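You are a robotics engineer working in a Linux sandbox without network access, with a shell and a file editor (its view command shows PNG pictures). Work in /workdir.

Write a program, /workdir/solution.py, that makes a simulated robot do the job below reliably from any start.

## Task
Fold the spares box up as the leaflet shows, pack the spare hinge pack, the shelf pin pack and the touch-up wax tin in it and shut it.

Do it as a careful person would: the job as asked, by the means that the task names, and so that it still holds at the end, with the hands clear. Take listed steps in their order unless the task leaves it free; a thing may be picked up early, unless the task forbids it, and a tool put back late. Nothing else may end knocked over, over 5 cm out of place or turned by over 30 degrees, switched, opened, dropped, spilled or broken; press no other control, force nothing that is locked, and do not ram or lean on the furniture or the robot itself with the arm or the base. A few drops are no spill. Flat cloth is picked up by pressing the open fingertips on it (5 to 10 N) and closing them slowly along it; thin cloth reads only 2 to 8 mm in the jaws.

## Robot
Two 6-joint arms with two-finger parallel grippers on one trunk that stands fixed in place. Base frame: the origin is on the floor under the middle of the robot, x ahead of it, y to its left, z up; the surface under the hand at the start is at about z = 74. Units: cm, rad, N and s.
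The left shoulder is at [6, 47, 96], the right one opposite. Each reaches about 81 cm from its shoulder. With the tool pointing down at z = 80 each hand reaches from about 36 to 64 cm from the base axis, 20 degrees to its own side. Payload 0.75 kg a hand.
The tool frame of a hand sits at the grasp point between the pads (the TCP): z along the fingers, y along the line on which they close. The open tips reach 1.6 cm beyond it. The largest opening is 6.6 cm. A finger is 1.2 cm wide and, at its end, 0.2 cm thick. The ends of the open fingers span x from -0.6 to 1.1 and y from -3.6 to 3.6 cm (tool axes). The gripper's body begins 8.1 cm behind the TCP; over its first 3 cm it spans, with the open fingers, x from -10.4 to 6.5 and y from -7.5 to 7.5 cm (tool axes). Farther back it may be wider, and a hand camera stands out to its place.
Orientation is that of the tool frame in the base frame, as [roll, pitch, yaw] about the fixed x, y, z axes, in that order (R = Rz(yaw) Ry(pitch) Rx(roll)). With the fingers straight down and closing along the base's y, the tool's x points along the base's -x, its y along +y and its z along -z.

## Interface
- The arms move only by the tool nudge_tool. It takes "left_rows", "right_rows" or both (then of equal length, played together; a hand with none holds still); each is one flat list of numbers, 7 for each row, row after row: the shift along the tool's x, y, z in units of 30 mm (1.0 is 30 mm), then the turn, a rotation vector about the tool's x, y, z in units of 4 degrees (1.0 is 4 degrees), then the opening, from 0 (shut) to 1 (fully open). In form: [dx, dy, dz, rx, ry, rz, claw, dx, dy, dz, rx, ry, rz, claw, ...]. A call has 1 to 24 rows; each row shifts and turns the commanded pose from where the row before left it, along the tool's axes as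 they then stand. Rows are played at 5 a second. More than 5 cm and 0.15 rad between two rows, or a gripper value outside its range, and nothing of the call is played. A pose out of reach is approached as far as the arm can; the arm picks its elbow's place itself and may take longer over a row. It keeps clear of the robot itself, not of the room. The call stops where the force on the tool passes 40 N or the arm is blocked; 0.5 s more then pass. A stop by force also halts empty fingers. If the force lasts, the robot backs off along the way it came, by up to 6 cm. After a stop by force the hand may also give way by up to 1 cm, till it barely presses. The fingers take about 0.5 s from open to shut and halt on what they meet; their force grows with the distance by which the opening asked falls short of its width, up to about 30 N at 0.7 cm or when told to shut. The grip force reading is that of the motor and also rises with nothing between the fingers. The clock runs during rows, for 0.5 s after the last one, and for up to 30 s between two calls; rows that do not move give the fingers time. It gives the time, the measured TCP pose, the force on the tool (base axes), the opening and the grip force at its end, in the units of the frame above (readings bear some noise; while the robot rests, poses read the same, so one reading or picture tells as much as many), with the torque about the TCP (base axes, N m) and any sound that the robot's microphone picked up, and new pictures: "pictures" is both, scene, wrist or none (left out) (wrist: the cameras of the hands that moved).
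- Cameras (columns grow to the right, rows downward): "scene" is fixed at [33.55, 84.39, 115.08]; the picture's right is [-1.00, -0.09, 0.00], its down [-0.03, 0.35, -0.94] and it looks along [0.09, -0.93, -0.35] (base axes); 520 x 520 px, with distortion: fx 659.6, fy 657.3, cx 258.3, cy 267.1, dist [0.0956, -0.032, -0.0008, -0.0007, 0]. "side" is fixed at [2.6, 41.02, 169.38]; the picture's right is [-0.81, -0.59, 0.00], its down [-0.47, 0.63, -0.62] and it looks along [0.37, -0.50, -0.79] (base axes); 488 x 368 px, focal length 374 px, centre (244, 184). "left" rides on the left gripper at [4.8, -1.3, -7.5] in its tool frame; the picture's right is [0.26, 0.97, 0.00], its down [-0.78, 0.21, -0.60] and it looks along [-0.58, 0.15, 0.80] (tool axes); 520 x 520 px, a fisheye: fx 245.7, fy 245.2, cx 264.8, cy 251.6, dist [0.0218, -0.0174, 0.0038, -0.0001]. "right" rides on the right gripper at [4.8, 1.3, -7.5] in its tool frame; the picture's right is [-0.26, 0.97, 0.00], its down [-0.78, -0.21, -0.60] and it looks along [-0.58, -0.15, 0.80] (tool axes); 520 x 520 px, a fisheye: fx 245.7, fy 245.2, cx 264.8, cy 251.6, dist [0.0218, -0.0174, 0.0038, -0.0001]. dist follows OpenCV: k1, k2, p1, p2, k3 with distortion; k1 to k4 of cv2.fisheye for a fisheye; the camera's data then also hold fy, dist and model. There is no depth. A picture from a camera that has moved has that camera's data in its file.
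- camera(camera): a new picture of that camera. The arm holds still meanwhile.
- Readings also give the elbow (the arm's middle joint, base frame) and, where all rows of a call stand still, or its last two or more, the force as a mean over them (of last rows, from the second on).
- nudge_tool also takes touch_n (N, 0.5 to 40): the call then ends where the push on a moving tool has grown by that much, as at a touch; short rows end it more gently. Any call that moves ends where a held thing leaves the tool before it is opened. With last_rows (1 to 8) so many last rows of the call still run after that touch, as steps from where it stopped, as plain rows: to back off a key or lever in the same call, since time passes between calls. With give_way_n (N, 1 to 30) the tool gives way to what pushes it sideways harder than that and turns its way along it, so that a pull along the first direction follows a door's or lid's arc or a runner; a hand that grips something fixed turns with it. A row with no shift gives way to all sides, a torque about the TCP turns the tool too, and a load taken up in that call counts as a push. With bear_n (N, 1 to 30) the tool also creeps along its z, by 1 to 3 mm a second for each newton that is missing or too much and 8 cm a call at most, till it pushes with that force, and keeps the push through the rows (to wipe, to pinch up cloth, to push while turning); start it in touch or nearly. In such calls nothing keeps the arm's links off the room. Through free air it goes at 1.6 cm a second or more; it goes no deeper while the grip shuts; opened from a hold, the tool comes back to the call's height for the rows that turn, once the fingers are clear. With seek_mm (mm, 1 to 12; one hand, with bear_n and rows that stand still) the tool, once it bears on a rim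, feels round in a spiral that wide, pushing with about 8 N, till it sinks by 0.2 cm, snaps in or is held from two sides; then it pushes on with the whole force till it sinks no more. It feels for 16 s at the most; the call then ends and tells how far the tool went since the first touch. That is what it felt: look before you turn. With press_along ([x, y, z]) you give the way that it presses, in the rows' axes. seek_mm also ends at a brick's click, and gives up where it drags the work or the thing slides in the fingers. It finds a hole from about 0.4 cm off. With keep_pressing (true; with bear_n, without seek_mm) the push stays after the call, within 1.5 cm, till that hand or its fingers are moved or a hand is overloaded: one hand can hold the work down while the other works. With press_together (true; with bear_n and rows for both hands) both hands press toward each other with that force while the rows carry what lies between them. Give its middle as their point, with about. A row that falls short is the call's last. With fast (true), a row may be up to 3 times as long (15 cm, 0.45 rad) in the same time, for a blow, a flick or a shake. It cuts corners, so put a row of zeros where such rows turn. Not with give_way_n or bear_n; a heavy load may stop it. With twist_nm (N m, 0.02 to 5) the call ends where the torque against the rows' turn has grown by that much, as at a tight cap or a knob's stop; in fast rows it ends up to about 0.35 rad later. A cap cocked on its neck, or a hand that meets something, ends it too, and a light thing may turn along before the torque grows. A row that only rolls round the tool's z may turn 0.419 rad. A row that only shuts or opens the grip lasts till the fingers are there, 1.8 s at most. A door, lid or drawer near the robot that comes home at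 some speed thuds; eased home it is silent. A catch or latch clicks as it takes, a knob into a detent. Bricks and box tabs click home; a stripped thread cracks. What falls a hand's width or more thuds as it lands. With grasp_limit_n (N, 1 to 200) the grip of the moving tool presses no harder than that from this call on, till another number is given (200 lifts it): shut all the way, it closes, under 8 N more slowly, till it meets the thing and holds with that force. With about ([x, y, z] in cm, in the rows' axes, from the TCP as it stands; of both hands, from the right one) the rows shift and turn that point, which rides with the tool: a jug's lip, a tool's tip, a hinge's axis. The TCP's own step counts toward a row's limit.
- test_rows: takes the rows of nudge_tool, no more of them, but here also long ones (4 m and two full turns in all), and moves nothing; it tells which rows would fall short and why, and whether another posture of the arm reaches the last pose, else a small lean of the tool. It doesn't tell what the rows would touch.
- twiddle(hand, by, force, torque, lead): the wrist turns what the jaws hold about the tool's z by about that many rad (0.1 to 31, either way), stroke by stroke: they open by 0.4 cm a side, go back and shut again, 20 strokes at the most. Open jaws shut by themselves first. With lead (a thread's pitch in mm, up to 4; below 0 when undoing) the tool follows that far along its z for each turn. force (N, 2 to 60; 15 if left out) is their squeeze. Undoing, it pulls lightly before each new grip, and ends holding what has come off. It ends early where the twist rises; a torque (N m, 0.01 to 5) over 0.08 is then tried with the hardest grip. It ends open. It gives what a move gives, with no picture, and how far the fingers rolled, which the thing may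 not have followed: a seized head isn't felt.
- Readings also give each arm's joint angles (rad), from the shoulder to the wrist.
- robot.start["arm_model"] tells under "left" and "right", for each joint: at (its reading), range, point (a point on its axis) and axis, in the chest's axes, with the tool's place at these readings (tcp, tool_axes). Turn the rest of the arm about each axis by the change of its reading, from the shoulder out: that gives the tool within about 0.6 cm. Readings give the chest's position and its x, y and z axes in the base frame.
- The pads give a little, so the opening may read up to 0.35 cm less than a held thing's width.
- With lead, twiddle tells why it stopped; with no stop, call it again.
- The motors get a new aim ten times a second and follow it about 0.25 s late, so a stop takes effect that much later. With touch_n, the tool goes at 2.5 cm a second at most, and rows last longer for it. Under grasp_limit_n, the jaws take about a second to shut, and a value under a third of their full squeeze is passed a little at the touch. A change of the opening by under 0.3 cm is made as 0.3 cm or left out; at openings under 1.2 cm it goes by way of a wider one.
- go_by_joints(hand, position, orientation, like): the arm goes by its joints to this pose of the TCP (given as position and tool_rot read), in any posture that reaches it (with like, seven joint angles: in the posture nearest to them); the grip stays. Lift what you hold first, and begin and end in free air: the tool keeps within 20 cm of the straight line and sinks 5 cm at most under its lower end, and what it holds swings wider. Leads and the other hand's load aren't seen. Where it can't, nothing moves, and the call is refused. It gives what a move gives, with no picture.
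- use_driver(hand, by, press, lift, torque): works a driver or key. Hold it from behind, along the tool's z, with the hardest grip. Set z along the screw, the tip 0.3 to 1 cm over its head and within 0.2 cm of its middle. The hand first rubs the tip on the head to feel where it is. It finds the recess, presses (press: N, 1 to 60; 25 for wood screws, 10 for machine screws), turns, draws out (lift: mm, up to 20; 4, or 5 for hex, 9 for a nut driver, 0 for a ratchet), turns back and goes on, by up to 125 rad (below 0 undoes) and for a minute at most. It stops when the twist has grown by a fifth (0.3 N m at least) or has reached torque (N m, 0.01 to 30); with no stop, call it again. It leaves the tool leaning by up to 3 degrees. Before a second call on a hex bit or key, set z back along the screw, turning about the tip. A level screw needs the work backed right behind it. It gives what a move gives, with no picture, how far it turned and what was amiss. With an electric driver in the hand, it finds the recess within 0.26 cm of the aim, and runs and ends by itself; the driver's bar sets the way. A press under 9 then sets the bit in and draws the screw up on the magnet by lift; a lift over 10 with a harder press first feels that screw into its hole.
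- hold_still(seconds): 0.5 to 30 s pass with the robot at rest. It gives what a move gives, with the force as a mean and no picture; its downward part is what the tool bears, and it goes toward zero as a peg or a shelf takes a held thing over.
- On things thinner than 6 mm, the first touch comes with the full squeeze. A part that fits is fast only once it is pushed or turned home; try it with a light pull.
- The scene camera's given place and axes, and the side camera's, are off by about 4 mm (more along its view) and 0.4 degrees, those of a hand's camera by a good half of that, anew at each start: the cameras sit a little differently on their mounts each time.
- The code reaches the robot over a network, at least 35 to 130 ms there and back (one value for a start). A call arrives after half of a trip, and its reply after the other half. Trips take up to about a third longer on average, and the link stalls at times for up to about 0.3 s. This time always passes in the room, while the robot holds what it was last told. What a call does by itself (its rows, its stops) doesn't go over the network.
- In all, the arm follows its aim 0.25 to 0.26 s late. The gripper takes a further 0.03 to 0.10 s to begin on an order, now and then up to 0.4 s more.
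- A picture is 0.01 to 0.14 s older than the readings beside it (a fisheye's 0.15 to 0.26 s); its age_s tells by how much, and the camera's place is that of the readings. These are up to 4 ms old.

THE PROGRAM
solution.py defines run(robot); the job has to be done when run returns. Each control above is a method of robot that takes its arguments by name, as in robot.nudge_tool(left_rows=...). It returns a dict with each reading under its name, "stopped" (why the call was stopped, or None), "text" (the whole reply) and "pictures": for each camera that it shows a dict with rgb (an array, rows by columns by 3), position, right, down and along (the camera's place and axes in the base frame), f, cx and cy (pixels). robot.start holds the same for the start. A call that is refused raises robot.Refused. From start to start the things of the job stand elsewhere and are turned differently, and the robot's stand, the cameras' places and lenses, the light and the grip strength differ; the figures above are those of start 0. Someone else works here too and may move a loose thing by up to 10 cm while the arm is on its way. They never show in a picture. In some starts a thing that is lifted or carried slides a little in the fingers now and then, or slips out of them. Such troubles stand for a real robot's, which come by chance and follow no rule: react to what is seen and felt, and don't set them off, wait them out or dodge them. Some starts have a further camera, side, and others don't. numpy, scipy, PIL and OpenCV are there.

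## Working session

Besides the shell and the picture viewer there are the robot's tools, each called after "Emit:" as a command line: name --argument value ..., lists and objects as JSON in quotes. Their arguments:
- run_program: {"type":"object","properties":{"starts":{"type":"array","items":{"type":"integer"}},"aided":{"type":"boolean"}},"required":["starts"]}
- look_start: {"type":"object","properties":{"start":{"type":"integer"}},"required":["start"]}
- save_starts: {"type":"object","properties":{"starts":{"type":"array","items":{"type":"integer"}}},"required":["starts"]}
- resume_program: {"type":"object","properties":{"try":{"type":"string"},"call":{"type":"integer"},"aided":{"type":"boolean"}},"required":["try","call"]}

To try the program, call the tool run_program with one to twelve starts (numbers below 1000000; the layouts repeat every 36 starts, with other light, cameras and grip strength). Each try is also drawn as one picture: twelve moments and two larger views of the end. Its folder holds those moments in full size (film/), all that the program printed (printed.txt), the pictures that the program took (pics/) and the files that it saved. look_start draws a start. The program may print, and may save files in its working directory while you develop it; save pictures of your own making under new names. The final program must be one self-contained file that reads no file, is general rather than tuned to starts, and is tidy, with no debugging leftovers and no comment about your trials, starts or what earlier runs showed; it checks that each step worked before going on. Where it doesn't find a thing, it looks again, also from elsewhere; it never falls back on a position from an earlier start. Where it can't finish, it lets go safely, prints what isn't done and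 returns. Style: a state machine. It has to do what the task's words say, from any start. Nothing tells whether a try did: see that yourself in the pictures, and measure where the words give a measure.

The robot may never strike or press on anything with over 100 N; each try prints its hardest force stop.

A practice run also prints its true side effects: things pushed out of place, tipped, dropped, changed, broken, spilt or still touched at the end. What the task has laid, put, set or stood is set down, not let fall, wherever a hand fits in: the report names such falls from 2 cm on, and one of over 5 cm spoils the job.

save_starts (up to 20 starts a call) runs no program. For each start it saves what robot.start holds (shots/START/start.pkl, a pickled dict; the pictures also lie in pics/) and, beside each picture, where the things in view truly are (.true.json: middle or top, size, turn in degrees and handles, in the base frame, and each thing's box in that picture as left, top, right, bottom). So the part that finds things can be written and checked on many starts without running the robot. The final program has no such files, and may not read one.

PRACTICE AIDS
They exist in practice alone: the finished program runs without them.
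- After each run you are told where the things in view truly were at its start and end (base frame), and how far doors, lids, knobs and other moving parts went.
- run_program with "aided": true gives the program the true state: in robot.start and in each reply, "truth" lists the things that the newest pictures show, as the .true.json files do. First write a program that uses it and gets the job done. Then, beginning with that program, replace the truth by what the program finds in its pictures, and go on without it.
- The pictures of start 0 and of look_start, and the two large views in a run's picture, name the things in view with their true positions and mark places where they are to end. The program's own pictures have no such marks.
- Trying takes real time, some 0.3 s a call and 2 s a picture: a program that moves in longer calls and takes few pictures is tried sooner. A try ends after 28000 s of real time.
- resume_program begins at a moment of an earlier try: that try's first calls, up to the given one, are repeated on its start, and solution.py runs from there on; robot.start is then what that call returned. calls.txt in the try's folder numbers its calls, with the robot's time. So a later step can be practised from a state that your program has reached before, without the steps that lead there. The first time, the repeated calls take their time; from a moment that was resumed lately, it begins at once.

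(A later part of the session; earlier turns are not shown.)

```bash
cd /workdir; ls; cat solution.py; wc -l src/* dev/*.py tools/*.py
```

```text
dev
pics
runs
shots
solution.py
src
start0
tools
v
import sys; sys.path.insert(0,'/workdir/dev')
from job2 import *
FROM='026',194
def run(robot):
    spy=Spy(robot);j=spy.job=resume(spy,Job,*FROM) if robot.start['time_s']>0 else Job(spy)
    try: job(j)
    finally: spy.save()
def job(s):
    F,B=s.front,s.back
    s.hold(B,0,4)
    s.push(F,'right side',152,dwell=20)
    s.release(B)
    s.drag(41,-5.5,6);s.park(B)
    s.flange(F,'left side',want=24)
    s.hold(B,0,4)
    s.push(F,'left side',152,dwell=20)
    s.release(B)
    for pusher,holder,sv in((F,B,-1),(B,F,1)):
        for su in(1,-1):
            s.park(pusher);s.clamp(holder,su,-6*sv);s.ear2(pusher,su,sv,146,dwell=15);s.unclamp(holder)
    s.park(F);s.hold(B,0,3.5,lean=35);s.look(F)
    s.wall(F)
  296 src/a_arm.py
   33 dev/base.py
   60 dev/bot.py
  119 dev/bot2.py
   19 dev/dry.py
   89 dev/job1.py
  126 dev/job2.py
   32 dev/kin.py
   31 dev/prim.py
   46 dev/vis0.py
   26 tools/cam.py
   14 tools/ident.py
   19 tools/lay.py
   10 tools/lg.py
   16 tools/mont.py
   27 tools/t1.py
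   10 tools/t2.py
   20 tools/t3.py
   25 tools/t4.py
   21 tools/t5.py
   13 tools/truth.py
 1052 total
```

```bash
cd /workdir; cat src/a_arm.py
```

```text
import re
from collections import namedtuple

import cv2
import numpy as np
from scipy.ndimage import map_coordinates
from scipy.spatial.transform import Rotation

X, Y, Z = np.eye(3)


class Fault(Exception):
    """A step has not gone as planned."""


def unit(v):
    return np.asarray(v, float) / np.linalg.norm(v)


def cos(degrees):
    return np.cos(np.radians(degrees))


def sin(degrees):
    return np.sin(np.radians(degrees))


def turn(vector):
    """The rotation matrix of a rotation vector (rad)."""
    return cv2.Rodrigues(np.asarray(vector, float))[0]


def spin(axis, degrees):
    return turn(np.radians(degrees) * np.asarray(axis))


def turn_of(matrix):
    return Rotation.from_matrix(matrix).as_rotvec()


def span(first, last, step):
    """Even steps of at most `step` after `first`, up to and with `last`."""
    count = max(1, int(np.ceil(abs(last - first) / step)))
    return np.linspace(first, last, count + 1)[1:]


# ---------------------------------------------------------------------------------- arms

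TIP = 1.6           # from the TCP to the fingertips
OPEN = 6.6          # widest opening
JOINTS = [0, 1, 3, 4, 5, 6]
SOFTNESS = np.array([.003, .002, .003, .008, .008, .01])    # rad per N m
STICTION = np.array([.002, .014, .008, .003, .003, .005])   # rad by which a joint trails

# p: the point between the fingertips, R: the tool's axes, w: the opening
Pose = namedtuple("Pose", "p R w")


def axes(fingers, camera):
    """Tool axes from the way the fingers point and the side that the camera is on."""
    z = unit(fingers)
    x = unit(camera - z * (z @ camera))
    return np.column_stack([x, np.cross(z, x), z])


def between(start, end, t):
    return Pose(start.p + t * (end.p - start.p), start.R @ turn(t * turn_of(start.R.T @ end.R)),
                start.w + t * (end.w - start.w))


def strides(start, end, step, angle):
    """How many rows of at most `step` cm and `angle` degrees lie between two poses."""
    twist = np.degrees(np.linalg.norm(turn_of(start.R.T @ end.R)))
    return max(1, int(np.ceil(max(np.linalg.norm(end.p - start.p) / step, twist / angle) - 1e-6)))


def glide(start, poses, step=2.5, angle=6.):
    """Straight legs through the poses."""
    rows = []
    for end in poses:
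        count = strides(start, end, step, angle)
        rows += [between(start, end, (k + 1) / count) for k in range(count)]
        start = end
    return rows


class Arm:
    """Kinematics of one arm, and the commands that make up for its sag and friction."""

    def __init__(self, name, reading):
        model = reading["arm_model"][name]
        points = np.array(model["point"])[JOINTS] + reading["chest position"]
        hinges = np.array(model["axis"])[JOINTS]
        up = np.sign(hinges[0, 2])
        self.name = name
        self.signs = np.array([up, 1, 1, up, 1, up])
        self.limits = np.array(model["range"])[JOINTS]
        self.shoulder = points[1]
        tcp = np.array(model["tcp"]) + reading["chest position"]
        self.upper = np.linalg.norm(points[2] - points[1])
        self.fore = np.linalg.norm(points[4] - points[2])
        self.hand = np.linalg.norm(tcp - points[4]) + TIP
        rise = points[2] - points[1]
        self.crank = np.arctan2(rise @ np.cross(hinges[1], Z), rise[2]) - model["at"][1]
        self.offset = np.zeros(6)       # true joint angles less those that are read
        self.heading = np.zeros(6)      # the way each joint last moved
        self.load = np.zeros(3)         # the force that the hand is to exert
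        self.borne = np.zeros(3)        # the force that it has been exerting
        self.trim = np.zeros(3)         # added to the aim where the hand has been found to lag
        self.read(reading)
        self.command = self.reported
        self.aim = self.pose
        self.meant = self.angles        # the joint angles last aimed at

    def read(self, reading):
        self.angles = np.array(reading[self.name + "_joint angles"])[JOINTS] * self.signs
        self.width = reading[self.name + "_grip_width"]
        self.squeeze = reading[self.name + "_grip_force"]
        R = Rotation.from_euler("xyz", reading[self.name + "_tool_rot"]).as_matrix()
        self.reported = Pose(reading[self.name + "_position"] + TIP * R[:, 2], R, self.width)

    @property
    def pose(self):
        """Where the hand truly is."""
        return Pose(*self.forward(self.angles + self.offset)[:2], self.width)

    def forward(self, q):
        """Fingertip point, tool axes, and a point and the axis of every joint."""
        frames = [np.eye(3)]
        for axis, angle in zip((Z, Y, Y, Z, Y, Z), q):
            frames.append(frames[-1] @ turn(axis * angle))
        elbow = self.shoulder + frames[2] @ turn(Y * self.crank)[:, 2] * self.upper
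        wrist = elbow + frames[3][:, 2] * self.fore
        points = np.array([self.shoulder, self.shoulder, elbow, wrist, wrist, wrist])
        hinges = np.array([f[:, k] for f, k in zip(frames, (2, 1, 1, 2, 1, 2))])
        return wrist + frames[6][:, 2] * self.hand, frames[6], points, hinges

    def inverse(self, pose):
        """Joint angles for a pose, elbow up, or None where it is out of reach."""
        x, y, z = pose.p - self.hand * pose.R[:, 2] - self.shoulder
        reach = np.sqrt(x * x + y * y + z * z)
        if not 20 < reach < self.upper + self.fore - .3:
            return None
        slant = np.arctan2(np.hypot(x, y), z)
        excess = (self.upper ** 2 - self.fore ** 2) / reach
        upper = slant - np.arccos((reach + excess) / (2 * self.upper)) - self.crank
        fore = slant + np.arccos((reach - excess) / (2 * self.fore))
        waist = np.arctan2(y, x)
        R = (turn(Z * waist) @ turn(Y * fore)).T @ pose.R
        q = np.array([waist, upper, fore - upper, np.arctan2(R[1, 2], R[0, 2]),
                      np.arccos(np.clip(R[2, 2], -1, 1)), np.arctan2(R[2, 1], -R[2, 0])])
        read = (q - self.offset) * self.signs
        inside = (read > self.limits[:, 0] + .02) & (read < self.limits[:, 1] - .02)
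        return q if inside.all() else None

    def solve(self, pose):
        q = self.inverse(pose)
        if q is None:
            raise Fault(f"the {self.name} hand can't reach {np.round(pose.p, 1)}")
        return q

    def sag(self, q, force):
        """How far the joints give under the arm's weight and a force that the hand exerts."""
        tip, R, points, hinges = self.forward(q)
        elbow, wrist = points[2], points[3]
        weights = ((1, .8, self.shoulder + .7 * (elbow - self.shoulder)),
                   (2, .32, elbow + (wrist - elbow) / 3),
                   (3, .41, wrist + (elbow - wrist) / 6),
                   (4, .12, wrist + 5 * R[:, 2]),
                   (5, .7, tip - 14.1 * R[:, 2] - R[:, 0]))
        moment = np.cross(tip - points, -force)
        for last, mass, centre in weights:
            moment[:last + 1] += np.cross(centre - points[:last + 1], -9.81 * mass * Z)
        return SOFTNESS * (moment * hinges).sum(1) / 100

    def commands(self, path):
        """For each pose of the path, the command that brings the hand there."""
        angles = [self.solve(pose._replace(p=pose.p + self.trim)) for pose in path]
        result = []
        for k, (pose, q) in enumerate(zip(path, angles)):
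            self.heading = np.clip(self.heading + (q - self.meant) / .002, -1, 1)
            self.meant = q
            force = self.borne + (self.load - self.borne) * min(1, (k + 1) / 3)
            asked = q - self.offset - self.sag(q, force) + STICTION * self.heading
            result.append(Pose(*self.forward(asked)[:2], pose.w))
        self.borne = self.load
        return result

    def rows(self, commands):
        """The commands as the flat list that nudge_tool takes."""
        numbers, last = [], self.command
        for pose in commands:
            shift = (pose.p - TIP * pose.R[:, 2]) - (last.p - TIP * last.R[:, 2])
            numbers += [*(last.R.T @ shift / 3), *(np.degrees(turn_of(last.R.T @ pose.R)) / 4),
                        np.clip(pose.w / OPEN, 0, 1)]
            last = pose
        return [float(n) for n in numbers]

    def sweep(self, pose):
        """A path to the pose on which the joints turn evenly; it never sinks under its ends."""
        first, last = self.inverse(self.aim), self.solve(pose)
        if first is None:
            first = self.angles + self.offset
        path = []
        for t in span(0, 1, 1 / max(1, np.abs(last - first).max() / .02)):
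            R = self.forward(first + t * (last - first))[1]
            p = self.aim.p + t * (pose.p - self.aim.p)
            step = Pose(p, R, self.aim.w + t * (pose.w - self.aim.w))
            if self.inverse(step) is None:
                step = step._replace(p=self.forward(first + t * (last - first))[0])
            path.append(step)
        thinned = [self.aim]
        for pose, following in zip(path, path[1:]):
            if (np.linalg.norm(following.p - thinned[-1].p) > 2.8
                    or np.linalg.norm(turn_of(thinned[-1].R.T @ following.R)) > .115):
                thinned.append(pose)
        return thinned[1:] + path[-1:]


class Rig:
    """Plays paths on the robot and keeps the arms' readings."""

    def __init__(self, robot):
        self.robot = robot
        self.arms = {name: Arm(name, robot.start) for name in ("left", "right")}
        self.heard = ""

    def take(self, reply):
        for arm in self.arms.values():
            arm.read(reply)
        self.heard += reply["text"]

    def play(self, paths, rest=1, carrying=False, **options):
        """Plays a path for each of one or both arms, then `rest` rows at their ends.

        Card that slides out of the jaws ends a call; unless `carrying`, the paths then go on.
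        """
        length = max(map(len, paths.values())) + rest
        keys = {arm: [arm.aim] + path + path[-1:] * (length - len(path))
                for arm, path in paths.items()}
        counts = [max(strides(*key[k:k + 2], 3, 6.7) for key in keys.values())
                  for k in range(length)]
        paths = {arm: [between(*key[k:k + 2], (i + 1) / count) for k, count in enumerate(counts)
                       for i in range(count)] for arm, key in keys.items()}
        for arm, path in paths.items():
            for pose in path:
                arm.solve(pose)
        commands = {arm: arm.commands(path) for arm, path in paths.items()}
        first = 0
        while first < sum(counts):
            end = min(first + 24, sum(counts))
            rows = {arm.name + "_rows": arm.rows(commands[arm][first:end]) for arm in paths}
            reply = self.robot.nudge_tool(**rows, **options)
            for arm in paths:
                arm.command, arm.aim = commands[arm][end - 1], paths[arm][end - 1]
            self.take(reply)
            trouble = reply["stopped"] or "out of reach" in reply["text"] and "a hand fell short"
            if trouble:
                slid = re.search(r"row (\d+).*left the tool", trouble)
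                for arm in paths:
                    arm.command = arm.reported._replace(w=arm.aim.w)
                if slid and not carrying:
                    end = first + int(slid[1]) - 1
                else:
                    for arm in paths:
                        arm.aim = arm.pose._replace(w=arm.aim.w)
                        arm.load = arm.borne = arm.trim = np.zeros(3)
                    raise Fault(trouble)
            first = end

    def go(self, arm, *poses, step=2.5, angle=6., **options):
        self.play({arm: glide(arm.aim, poses, step, angle)}, **options)

    def swing(self, arm, pose, **options):
        self.play({arm: arm.sweep(pose)}, **options)

    def shift(self, arm, by, **options):
        self.go(arm, arm.aim._replace(p=arm.aim.p + by), **options)

    def grip(self, arm, width, rest=1, **options):
        self.play({arm: [arm.aim._replace(w=width)]}, rest=rest, **options)

    def bear(self, arm, force, **options):
        """Makes the hand exert this force where it is."""
        arm.load = np.asarray(force, float)
        self.play({arm: [arm.aim] * 3}, rest=0, **options)

    def settle(self, arm, ways=np.eye(3), within=.12):
        """Trims the aim till the hand is where it is meant to be, along the given ways."""
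        ways = np.atleast_2d(ways)
        for _ in range(3):
            lag = ways @ (arm.aim.p - arm.pose.p)
            if np.linalg.norm(lag) < within:
                return
            arm.trim = arm.trim + np.clip(lag, -.8, .8) @ ways
            self.play({arm: [arm.aim]})
```

```bash
cd /workdir; cat dev/base.py dev/job1.py dev/job2.py dev/dry.py
```

```text
"dev hooks: loads src/*.py into one namespace, adds truth, logging and resume"
import sys,glob,pickle,copy,os
sys.path[:0]=['/workdir/tools','/workdir/dev']
for _f in sorted(glob.glob('/workdir/src/[a-z]_*.py')): exec(compile(open(_f).read(),_f,'exec'))
np.set_printoptions(precision=2,suppress=True,linewidth=200)
SHORT={'left side':'ls','right side':'rs','left front ear':'lfe','right front ear':'rfe','left back ear':'lbe','right back ear':'rbe','front wall':'fw','wall top':'top','inner wall':'in','back wall':'bw','lid':'lid','lid flap':'flap','left lid wing':'lw','right lid wing':'rw'}
class Spy:
    "stands in for the robot: logs every call with the state after it"
    def __init__(s,robot):
        s.robot=robot;s.start=robot.start;s.Refused=robot.Refused;s.log=[];s.T={};s.job=None;s.note(robot.start);s.time=robot.start['time_s']
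    def note(s,r):
        s.fresh=set()
        for t in r.get('truth') or []: n=t['name'].replace('spares box ','');s.T[n]=t;s.fresh.add(n)
    def snap(s):
        if s.log and s.job is not None and 'state' not in s.log[-1]:
            j=s.job;rb=j.rig.robot;j.rig.robot=None;hd=j.rig.heard;j.rig.heard=''
            s.log[-1]['state']=pickle.dumps(j.__dict__);j.rig.robot=rb;j.rig.heard=hd;s.log[-1]['T']=dict(s.T)
    def __getattr__(s,name):
        f=getattr(s.robot,name)
        def call(**kw):
            s.snap();r=f(**kw);s.note(r);s.time=r.get('time_s',s.time)
            s.log.append(dict(kind=name,time=s.time,r={k:v for k,v in r.items() if k not in('pictures','truth')}));return r
        return call
    def save(s): s.snap();pickle.dump(s.log,open('log.pkl','wb'))
    def angles(s): return ' '.join(f"{v}={s.T[n]['now']:.0f}{'' if n in s.fresh else '?'}" for n,v in SHORT.items() if n in s.T and abs(s.T[n]['now'])>1.5)
    def say(s,*a):
        t=s.T['spares box'];print(f'#{len(s.log)}',*a,s.angles(),'|',t['centre'][0],t['centre'][1],int(t['yaw']),t['tilt'] or '')
def logof(run): return pickle.load(open(glob.glob(f'/workdir/runs/{run}*/log.pkl')[0],'rb'))
def resume(spy,cls,run,call):
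    L=logof(run);i=call-1
    j=cls.__new__(cls);j.__dict__.update(pickle.loads(L[i]['state']));j.rig.robot=spy;spy.log=L[:i+1];T=spy.T;spy.T=dict(L[i]['T']);spy.T.update(T)
    if abs(L[i]['time']-spy.start['time_s'])>.35:print('RESUME MISMATCH',spy.start['time_s'],L[i]['time'])
    return j
from base import *
import vis0
CARD=.28
class Box:
    def __init__(s): s.origin=np.array([37,-4,74.]);s.yaw=0.;s.flip=1;s.angle={}
    @property
    def R(s): return spin(Z,s.yaw)*[1,s.flip,1]
    def at(s,u,v,z=0): return s.origin+s.R@[u,v,z]
    def way(s,u,v,z=0): return s.R@[u,v,z]
class Crease:
    "a hinge line on the table, seen end-on"
    def __init__(s,box,uv,out,camera,length):
        s.origin=box.at(*uv);s.out=box.way(*out);s.camera=box.way(*camera);s.length=length
    def dir(s,a): return s.out*cos(a)+Z*sin(a)
    def at(s,x,z): return s.origin+s.out*x+Z*z
    def mid(s,p,roll,w): return Pose(p,axes(-s.dir(roll+90),s.camera),w)
    def inner(s,p,roll,w,ask=None): return s.mid(p+s.dir(roll)*w/2,roll,w if ask is None else ask)
    def outer(s,p,roll,w): return s.mid(p-s.dir(roll)*w/2,roll,w)
class Job:
    def __init__(s,robot):
        s.rig=Rig(robot);s.box=Box();s.front=s.rig.arms['right'];s.back=s.rig.arms['left']
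    @property
    def spy(s): return s.rig.robot
    def truth(s):
        T=s.spy.T;b=s.box;c=np.array(T['spares box']['centre'][:2]);b.origin=np.r_[c,74];y=T['spares box']['yaw'];ys=[]
        for n,sg in(('front wall',-1),('back wall',1),('lid',1),('inner wall',-1),('lid flap',1)):
            if n in s.spy.fresh:
                d=sg*(np.array(T[n]['centre'][:2])-c)
                if d@[-sin(y),cos(y)]>6: ys.append((np.degrees(np.arctan2(-d[0],d[1])),d@d))
        b.yaw=np.average([a for a,w in ys]+[y],weights=[w for a,w in ys]+[100])
        for n in SHORT:
            if n in T:b.angle[n]=T[n]['now']
    def look(s,arm,note=''):
        r=s.spy.camera(camera=arm.name);s.truth();s.spy.say(note);return r['pictures'][arm.name]
    def hand(s,u,v,z,camera,lean=0,w=OPEN):
        "fingers down, leaning away from the camera's side by lean"
        c=unit(s.box.way(*camera));return Pose(s.box.at(u,v,z),axes(-Z*cos(lean)-c*sin(lean),c),w)
    def joints(s,arm,pose):
        r=s.spy.go_by_joints(hand=arm.name,position=[float(x) for x in pose.p-TIP*pose.R[:,2]],orientation=[float(x) for x in Rotation.from_matrix(pose.R).as_euler('xyz')])
        s.rig.take(r);arm.command=pose;arm.aim=arm.pose._replace(w=pose.w)
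    def park(s,arm):
        sg=np.sign(arm.shoulder[1]);s.rig.swing(arm,Pose(np.array([33,sg*26,92.]),axes(-Z,np.array([-.5,sg*.87,0])),OPEN))
    def calibrate(s):
        from bot2 import ori
        s.truth()
        for a in(s.front,s.back): s.joints(a,Pose(np.array([30,np.sign(a.shoulder[1])*40,98.]),axes(-Z,-X),OPEN))
        for a in(s.front,s.back):
            sg=np.sign(a.shoulder[1]);A=[];B=[];W=np.array([1,1,1,20,20,20])
            for p,R in (([34,sg*14,84],ori(-sg*60,10,0)),([42,sg*6,82],ori(-sg*70,30,sg*50)),([30,sg*6,82],ori(-sg*60,10,-sg*40)),([36,-sg*2,81],ori(-sg*90,35,0))):
                s.rig.swing(a,Pose(np.array(p,float),R,OPEN),rest=4);cam=s.spy.camera(camera=a.name)['pictures'][a.name];x,n,m=vis0.fit(cam,s.box.at(0,0,.28),s.box.R)
                p=a.reported.p;e=np.r_[cam['position']+x[:3]+turn(x[3:])@(p-cam['position'])-p,x[3:]]
                t,_,P,H=a.forward(a.angles)
                if n>.6*m:A.append(np.r_[np.cross(H,t-P).T,H.T]*W[:,None]);B.append(e*W)
            A=np.vstack(A);B=np.hstack(B);a.offset=np.linalg.lstsq(A,B)[0];print(a.name,a.offset*1000,(B-A@a.offset).std(),len(B)//6)
            a.aim=a.pose._replace(w=OPEN);s.park(a)
    def pinch(s,arm,c,rest,top):
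        rig=s.rig;edge=c.length*cos(rest)+CARD/2*sin(rest);w=min(OPEN,edge+1.3)
        rig.go(arm,c.outer(c.at(edge+.8,arm.aim.p[2]-74),-6,w),c.outer(c.at(edge+.8,1),-6,w),step=1.5,rest=0)
        rig.play({arm:glide(arm.aim,[c.outer(c.at(edge+.8,.05),-6,w)],.4)+glide(c.outer(c.at(edge+.8,.05),-6,w),[c.outer(c.at(edge-.2,0),-6,w)],.2)})
        pivot=c.at(edge-.2-w,.15);arm.load=-20*Z
        rig.play({arm:[c.inner(pivot,-3,w)]*4+[c.inner(pivot,a,w-.3*min(k,2),w-.35*k) for k,a in((1,-2.2),(1,-2.2),(2,-1.4),(2,-1.4),(3,-.6),(3,.5),(4,2))]},rest=0,grasp_limit_n=11)
        w=arm.width;pivot=arm.aim.p-c.dir(2)*w/2;print('pinch',w,arm.squeeze,end=' ')
        rig.play({arm:[c.inner(pivot,a,w,0) for a in span(2,top,4)]},rest=0);print(arm.width,arm.squeeze,s.spy.angles())
        rig.play({arm:[c.inner(pivot,a,w,0) for a in span(top,max(top-33,8),6)]},rest=0)
        arm.load=0*Z;rig.play({arm:[arm.aim]*2+[arm.aim._replace(w=min(OPEN,w+.7))]*2+[arm.aim._replace(p=arm.aim.p+Z*k*.5,w=OPEN) for k in(1,2,3)]},rest=0)
        rig.go(arm,c.mid(c.at(1.5,8),0,OPEN),step=1.5,rest=3)
    def overfold(s,arm,c,rest,top):
        rig=s.rig;edge=c.length*cos(rest)+CARD/2*sin(rest);w=min(OPEN,edge+1.6)
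        rig.go(arm,c.inner(c.at(-.8,7),0,w),c.inner(c.at(-.8,1),0,w),step=1.5,rest=0)
        rig.go(arm,c.inner(c.at(-.8,.2),0,w),step=.4,rest=0);arm.load=-12*Z
        rig.play({arm:[arm.aim]*3+[c.inner(c.at(-.2-.6*x/w,.2),0,x) for x in span(w,0,.35)]},rest=2,grasp_limit_n=30);print('shut',arm.width,arm.squeeze,s.spy.angles())
        hinge=arm.aim.p
        rig.play({arm:[c.mid(hinge,a,0) for a in span(0,top-90,4)]},rest=2);print('over',arm.width,arm.squeeze,s.spy.angles())
        rig.play({arm:[c.mid(hinge,a,0) for a in span(top-90,0,6)]},rest=0)
        arm.load=0*Z;rig.play({arm:[arm.aim]*2+[arm.aim._replace(p=hinge+Z*.4,w=x) for x in(.5,1.5,2.5,2.5)]},rest=0)
        rig.go(arm,c.mid(c.at(0,8),0,4),step=1.5,rest=3)
    def flange(s,arm,name,args,top=127):
        c=Crease(s.box,*args);s.rig.swing(arm,c.mid(c.at(1.5,8),0,OPEN),rest=3)
        for k in range(8):
            s.look(arm);c=Crease(s.box,*args);a=s.box.angle[name]
            if a>48:break
            s.pinch(arm,c,a,35 if a<3 else 55)
        s.overfold(arm,c,a,top);s.look(arm)
    def drag(s,arm,x,y,yaw=0,v=-2):
        rig=s.rig;cam=(0,-1 if arm is s.front else 1)
        rig.swing(arm,s.hand(0,v,8,cam),rest=2);s.look(arm)
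        rig.go(arm,s.hand(0,v,1,cam),rest=0);rig.go(arm,s.hand(0,v,.2,cam),step=.4,rest=0);rig.bear(arm,-15*Z)
        s.box.origin=np.array([x,y,74.]);s.box.yaw=yaw
        rig.go(arm,s.hand(0,v,.2,cam),step=.6,angle=2);rig.bear(arm,0*Z);rig.go(arm,s.hand(0,v,8,cam),step=1,rest=2);s.look(arm,'dragged')
from job1 import *
import job1
SIDES={'right side':((9.65,-4),(1,0),(0,-1),5.33),'left side':((-9.65,-4),(-1,0),(0,-1),5.33),'lid flap':((0,30.27),(0,1),(-1,0),4.43),'right lid wing':((9.2,23.5),(1,0),(0,1),4.5),'left lid wing':((-9.2,23.5),(-1,0),(0,1),4.5),'inner wall':((0,-14.65),(0,-1),(-1,0),4.95)}
class Job(job1.Job):
    def st(s,arm,name):
        print(f"[{arm.width:.2f} {arm.squeeze:.0f}N {s.spy.T[name]['now']:.0f}]",end='')
    def touch(s,arm,v):
        cam=(0,-1 if arm is s.front else 1)
        s.rig.swing(arm,s.hand(0,v,6,cam,w=0),rest=3);s.rig.go(arm,s.hand(0,v,1.2,cam,w=0),rest=0);s.rig.go(arm,s.hand(0,v,-.6,cam,w=0),step=.3,rest=2)
        dz=arm.pose.p[2]-74.28;arm.hand+=dz;print(arm.name,'dz',round(dz,2));s.rig.go(arm,s.hand(0,v,6,cam,w=OPEN))
    def straddle(s,arm,c,edge,gap,w,roll,press):
        rig=s.rig
        rig.go(arm,c.outer(c.at(edge+gap,arm.aim.p[2]-74),roll,w),c.outer(c.at(edge+gap,1.5),roll,w),step=1.2,rest=0)
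        rig.go(arm,c.outer(c.at(edge+gap,.6),roll,w),step=.3);rig.settle(arm,c.out)
        pivot=c.at(edge+gap-w,.2);rig.go(arm,c.inner(pivot,roll,w),step=.2,rest=0);arm.load=-press*Z;arm.trim=0*Z
        return pivot
    def leave(s,arm,c,w):
        arm.load=0*Z;s.rig.play({arm:[arm.aim]*2+[arm.aim._replace(w=w)]*2+[arm.aim._replace(p=arm.aim.p+Z*k*.5,w=OPEN) for k in(1,2,3)]},rest=0)
        s.rig.go(arm,c.mid(c.at(.5,8),0,OPEN),step=1.5,rest=3)
    def lift(s,arm,c,name,rest):
        rig=s.rig;edge=c.length*cos(rest)+.14*sin(rest);w=OPEN;gap=min(.6,(w-edge)*.32);r0=-3 if rest<3 else -2.2
        pivot=s.straddle(arm,c,edge,gap,w,r0,22)
        rig.play({arm:[c.inner(pivot,r0,w)]*4+[c.inner(pivot,a,w-gap*min(k,2)/2,w-.4*k) for k,a in((1,-2.4),(1,-2.2),(2,-1.8),(2,-1.4),(3,-1),(3,-.4),(4,.5),(4,2))]},rest=0,grasp_limit_n=10)
        w=arm.width;pivot=arm.aim.p-c.dir(2)*w/2;top=32 if rest<3 else 52
        rig.play({arm:[c.inner(pivot,a,w,0) for a in span(2,top,4)]},rest=0);s.st(arm,name)
        rig.play({arm:[c.inner(pivot,a,w,arm.width-.6) for a in span(top,max(top-33,8),6)]},rest=0)
        s.leave(arm,c,min(OPEN,w+.7))
    def crease(s,arm,c,name,rest,target,dwell=0):
        rig=s.rig;L=c.length;edge=L*cos(rest)+CARD/2*sin(rest);w=min(OPEN,edge+.6+L-1.1);h=L*sin(rest)
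        pivot=s.straddle(arm,c,edge,.6,w,-1.5,20);d=w-edge-.6
        def width(a,r): return d*cos(r)+L*cos(a-r)+CARD/2*sin(a-r) if a-r<90 else (d*sin(a)+CARD/2)/sin(a-r)
        top=45 if d<L-2 else 38
        plan=[(r+np.degrees(np.arcsin(min(.87,(h+d*sin(r))/L))),r) for r in span(0,top,4)]
        if rest>55: plan=[(rest+(top+60-rest)*r/top,r) for a,r in plan]
        plan+=[(a,top) for a in span(plan[-1][0],target,5)]
        path=[c.inner(pivot,-1.5,w)]*3+[c.inner(pivot,0,x) for x in span(w,w-.6,.3)]+[c.inner(pivot,r,width(a,r),max(0,width(a,r)-.5-.4*a/160)) for a,r in plan]
        rig.play({arm:path},rest=2,grasp_limit_n=30);print(f'd={d:.1f} plan {width(*plan[-1]):.1f}',end='');s.st(arm,name)
        if dwell: s.spy.hold_still(seconds=dwell);print('dwell',end='');s.st(arm,name)
        w1=width(*plan[-1]);w2=min(OPEN,d+2.5)
        rig.play({arm:[c.inner(pivot,top*min(1,2-2*t),w1+min(1,1.5*t)*(w2-w1)) for t in span(0,1,.08)]},rest=0)
        s.leave(arm,c,w2)
    def flange(s,arm,name,want=85,target=160,dwell=0,tries=9):
        args=SIDES[name];c=Crease(s.box,*args);s.rig.swing(arm,c.mid(c.at(1.5,8),0,OPEN),rest=3);print(name,end=' ')
        for k in range(tries):
            s.spy.camera(camera=arm.name);s.truth();c=Crease(s.box,*args);a=s.box.angle[name];print(f' {a:.0f}',end='')
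            if a>want or k==tries-1:break
            if a<28: s.lift(arm,c,name,a)
            else: s.crease(arm,c,name,a,target if a>55 else 135,dwell)
        s.spy.say()
    def hold(s,arm,u,v,lean=25,press=18):
        cam=(0,1 if arm is s.front else -1);at=lambda z:s.hand(u,v,z+.6*sin(lean),cam,-lean,0)
        s.rig.swing(arm,at(9),rest=1);s.rig.go(arm,at(1.2),step=1.5,rest=0);s.rig.go(arm,at(.28),step=.3,rest=0);s.rig.bear(arm,-press*Z)
    def clamp(s,arm,su,v,lean=25,press=16,roll=0):
        sv=1 if arm is s.front else -1;R=axes(-Z*cos(lean)+s.box.way(0,sv)*sin(lean),s.box.way(0,sv))
        at=lambda z,w:Pose(s.box.at(su*9.65,v,z+.6*sin(lean)),R,w)
        s.rig.swing(arm,at(8,4),rest=1);s.rig.go(arm,at(1.2,4),step=1.5,rest=0);s.rig.go(arm,at(.8,4),at(.8,0),rest=1,grasp_limit_n=200);s.rig.go(arm,at(.28,0),step=.3,rest=0);s.rig.bear(arm,-press*Z)
    def unclamp(s,arm):
        s.rig.bear(arm,0*Z);s.rig.grip(arm,3);s.rig.shift(arm,9*Z,step=1.5,rest=0)
    def ear2(s,arm,su,sv,top,lean=12,dwell=0):
        rig=s.rig;name=f"{'left' if su<0 else 'right'} {'front' if sv<0 else 'back'} ear";rest=s.box.angle[name]
        def at(t):
            k=1.15*abs(cos(t))+1.2*abs(sin(t))+.14;a=3.8*sin(t)-k*cos(t);b=-3.8*cos(t)-k*sin(t)
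            return s.hand(su*(9.65-a),sv*(8.32-b),3.3,(0,-sv),-lean,0)
        t0=rest-20;p=at(t0);rig.swing(arm,p._replace(p=np.r_[p.p[:2],82]),rest=0);rig.go(arm,p,step=1.2,rest=0)
        for t in(max(100,t0+10),top):
            arm.load=3*s.box.way(-su*cos(t-15),-sv*sin(t-15));rig.play({arm:[at(t) for t in span(t0,t,6)]},rest=1);s.st(arm,name);t0=t
        if dwell: s.spy.hold_still(seconds=dwell)
        arm.load=0*Z;rig.play({arm:[at(t) for t in span(top,65,8)]},rest=0);rig.shift(arm,(82-arm.aim.p[2])*Z,rest=3);s.look(arm,'ear')
    def wall(s,arm):
        rig=s.rig;c=Crease(s.box,(0,-8.65),(0,-1),(-1,0),0);A=s.box.angle;f=A['inner wall']+A['wall top'];ex=6+4.95*cos(f)
        def show(): print(' '.join(f"{s.spy.T[n]['now']:.0f}" for n in('front wall','wall top','inner wall')),f'{arm.width:.1f} {arm.squeeze:.0f}N',np.round(s.box.R.T@(arm.pose.p-arm.aim.p),1)[1:],end=' | ')
        p=c.inner(c.at(ex+1.3,.5),-32,0);rig.swing(arm,p._replace(p=p.p+6*Z),rest=0);rig.go(arm,p,step=1.2,rest=0);rig.go(arm,c.inner(c.at(ex-.6,.5),-32,0),step=.5,rest=0)
        def raise_(a): r=np.interp(a,[3,107],[ex-.6,8.1]);return c.inner(c.at(r*cos(a),r*sin(a)),np.interp(a,[3,107],[-32,-28]),np.interp(a,[70,107],[0,3.6]))
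        def over(psi):
            tau=min(90,(psi-90)*.6-10);r=np.interp(psi,[135,270],[2.9,3.6]);x=-.67*sin(tau)+r*cos(psi)+.14*sin(psi);z=5.47+.67*cos(tau)+r*sin(psi)-.14*cos(psi)
            roll=np.interp(psi,[135,180,250],[-28,-22,0]);w=(np.interp(psi,[135,170,200],[.9,.5,.14])-x)/cos(roll)
            return c.inner(c.at(x,z),roll,w,w-np.interp(psi,[190,230,270],[0,.4,.6]))
        for a0,a1 in((3,50),(50,107)): rig.play({arm:[raise_(a) for a in span(a0,a1,4)]},rest=0,grasp_limit_n=200);show()
        for a0,a1,load in((135,170,4),(170,205,7),(205,240,5),(240,270,0)):
            arm.load=-load*Z;rig.play({arm:[over(a) for a in span(a0,a1,5)]},rest=0);show()
        rig.heard='';rig.grip(arm,0,rest=3);show();print([l for l in rig.heard.split('\n') if 'click' in l])
        rig.grip(arm,3,rest=2);show();rig.go(arm,arm.aim._replace(p=arm.aim.p+7*Z),step=1,rest=3);s.look(arm,'wall')
    def release(s,arm):
        s.rig.bear(arm,0*Z);s.rig.shift(arm,9*Z,step=1.5,rest=0)
    def push(s,arm,name,top,lean=12,dwell=0):
        rig=s.rig;uv,out,cam,L=SIDES[name];c=Crease(s.box,uv,out,(0,1 if arm is s.front else -1),L);rest=s.box.angle[name];w=6.5;r=3.9
        R=axes(-Z*cos(lean)+c.camera*sin(lean),c.camera)
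        def pad(x,z): return Pose(c.at(x-w/2,z),R,w)
        def at(a):
            if a<=90: return pad(L*cos(a)+.14*sin(a),max(.7,L*sin(a)-np.interp(a,[30,90],[2,L-r-.14])))
            return pad(r*cos(a)+.14*sin(a),.14+r*sin(a)-.14*cos(a))
        p=at(rest);p=p._replace(p=p.p+c.out*.9)
        rig.swing(arm,p._replace(p=np.r_[p.p[:2],82]));rig.go(arm,p,step=1.2,rest=0)
        rig.play({arm:glide(p,[at(rest)],.4)+[at(a) for a in span(rest,top-12,5)]},rest=0)
        arm.load=6*c.dir(top+90);rig.play({arm:[at(a) for a in span(top-12,top,3)]},rest=2);rig.settle(arm,c.dir(top+90),.1);s.st(arm,name)
        if dwell: s.spy.hold_still(seconds=dwell)
        s.st(arm,name)
        arm.load=arm.trim=0*Z;rig.play({arm:[at(a) for a in span(top,75,7)]},rest=0);rig.shift(arm,(82-arm.aim.p[2])*Z,rest=3);s.look(arm,'pushed')
    def ear(s,arm,su,sv,top,lean=8):
        rig=s.rig;name=f"{'left' if su<0 else 'right'} {'front' if sv<0 else 'back'} ear";rest=s.box.angle[name]
        def pose(a,b,w,z=2.8): return s.hand(su*(9.65-a+w/2),sv*(8.32-b),z,(0,-sv),-lean,w)
        def at(t):
            k=.65*abs(cos(t))+1.5*abs(sin(t))+.14;a=3.6*sin(t)-k*cos(t)-.65;b=-3.6*cos(t)-k*sin(t)
            return pose(a,b,max(1.3,a+.9))
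        t0=rest-20;p=at(t0);rig.swing(arm,p._replace(p=np.r_[p.p[:2],82]));rig.go(arm,p,step=1.2,rest=0)
        rig.play({arm:[at(t) for t in span(t0,110,6)]},rest=0);s.st(arm,name)
        w=6*sin(top)+.28;rig.go(arm,pose(3.3,5.3,4.2),step=.6,rest=0);s.st(arm,name)
        rig.play({arm:[pose(w-.14,5.3,w)]},rest=3);s.st(arm,name)
        rig.go(arm,pose(3.3,5.3,4.2),at(110),at(90),at(70),step=1,rest=0);rig.shift(arm,(82-arm.aim.p[2])*Z,rest=3);s.look(arm,'ear')
    def drag(s,x,y,yaw=0):
        rig=s.rig;hands=((s.front,-4,(0,-1)),(s.back,20,(0,1)))
        at=lambda z:{a:s.hand(0,v,z,cam,12,0) for a,v,cam in hands}
        rig.play({a:a.sweep(p) for a,p in at(8).items()},rest=3);s.look(s.front)
        rig.play({a:glide(a.aim,[p]) for a,p in at(1.2).items()},rest=0)
        for a,v,c in hands:a.load=-8*Z
        rig.play({a:glide(a.aim,[p],.3) for a,p in at(.3).items()},rest=1)
        o,y0=s.box.origin,s.box.yaw;goal=np.array([x,y,74.]);paths={a:[] for a,v,c in hands}
        for t in span(0,1,1/max(np.linalg.norm(goal-o)/.8,abs(yaw-y0)/2)):
            s.box.origin=o+t*(goal-o);s.box.yaw=y0+t*(yaw-y0)
            for a,p in at(.3).items():paths[a].append(p)
        for a in paths: way=paths[a][-1].p-a.aim.p;a.load=-8*Z+4*way/max(1,np.linalg.norm(way))
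        rig.play(paths,rest=2)
        for a in paths:a.load=0*Z
        rig.play({a:[a.aim]*3+glide(a.aim,[p],1) for a,p in at(8).items()},rest=3);s.look(s.front,'dragged')
    def joints(s,arm,pose):
        job1.Job.joints(s,arm,pose);arm.meant=arm.angles+arm.offset
"dry run of solution.job from a logged moment with a robot that tracks perfectly: python3 dev/dry.py RUN call"
import sys;sys.path[:0]=['/workdir','/workdir/dev']
import solution,base,pickle,glob,numpy as np
class Fake:
    Refused=RuntimeError
    def __init__(s,e): s.start=dict(e['r']);s.r=dict(e['r']);s.n=0;s.rows=0
    def reply(s):
        r=dict(s.r,stopped=None,text='',pictures={'left':None,'right':None,'scene':None});return r
    def nudge_tool(s,**k):
        s.n+=1
        for h in('left','right'):
            if h+'_rows' in k:
                R=np.reshape(k[h+'_rows'],(-1,7));s.rows+=len(R)
                if (np.linalg.norm(R[:,:3],axis=1)*3>5).any() or (np.linalg.norm(R[:,3:6],axis=1)*4>8.59).any(): print('ROW TOO LONG',h,s.n,np.linalg.norm(R[:,3:6],axis=1).max()*4)
        return s.reply()
    def __getattr__(s,n): return lambda **k:s.reply()
L=base.logof(solution.FROM[0]);e=[e for e in L[:solution.FROM[1]] if e['kind']!='camera'][-1]
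base.Arm.pose=property(lambda a:a.aim);base.Spy.save=lambda s:None;base.Spy.snap=lambda s:None
f=Fake(e);solution.run(f);print('\ncalls',f.n,'rows',f.rows)
```

```bash
cd /workdir; sed -i 's/s.ear2(pusher,su,sv,146,dwell=15)/s.ear2(pusher,su,sv,146,lean=22 if su>0 else 12,dwell=15)/' solution.py; python3 dev/dry.py 2>&1 | tail -5 | cut -c1-300
```

```text
#390  rs=79? in=28? flap=25? lw=13? rw=16? | 36.3 -5.5 -12 
0 1 28 6.5 0N [0. 0.] | 0 1 28 6.5 0N [0. 0.] | 0 1 28 6.5 0N [0. 0.] | 0 1 28 6.5 0N [0. 0.] | 0 1 28 6.5 0N [0. 0.] | 0 1 28 6.5 0N [0. 0.] | 0 1 28 6.5 0N [0. 0.] | []
0 1 28 6.5 0N [0. 0.] | #403 wall rs=79? in=28? flap=25? lw=13? rw=16? | 36.3 -5.5 -12 

calls 184 rows 1539
```

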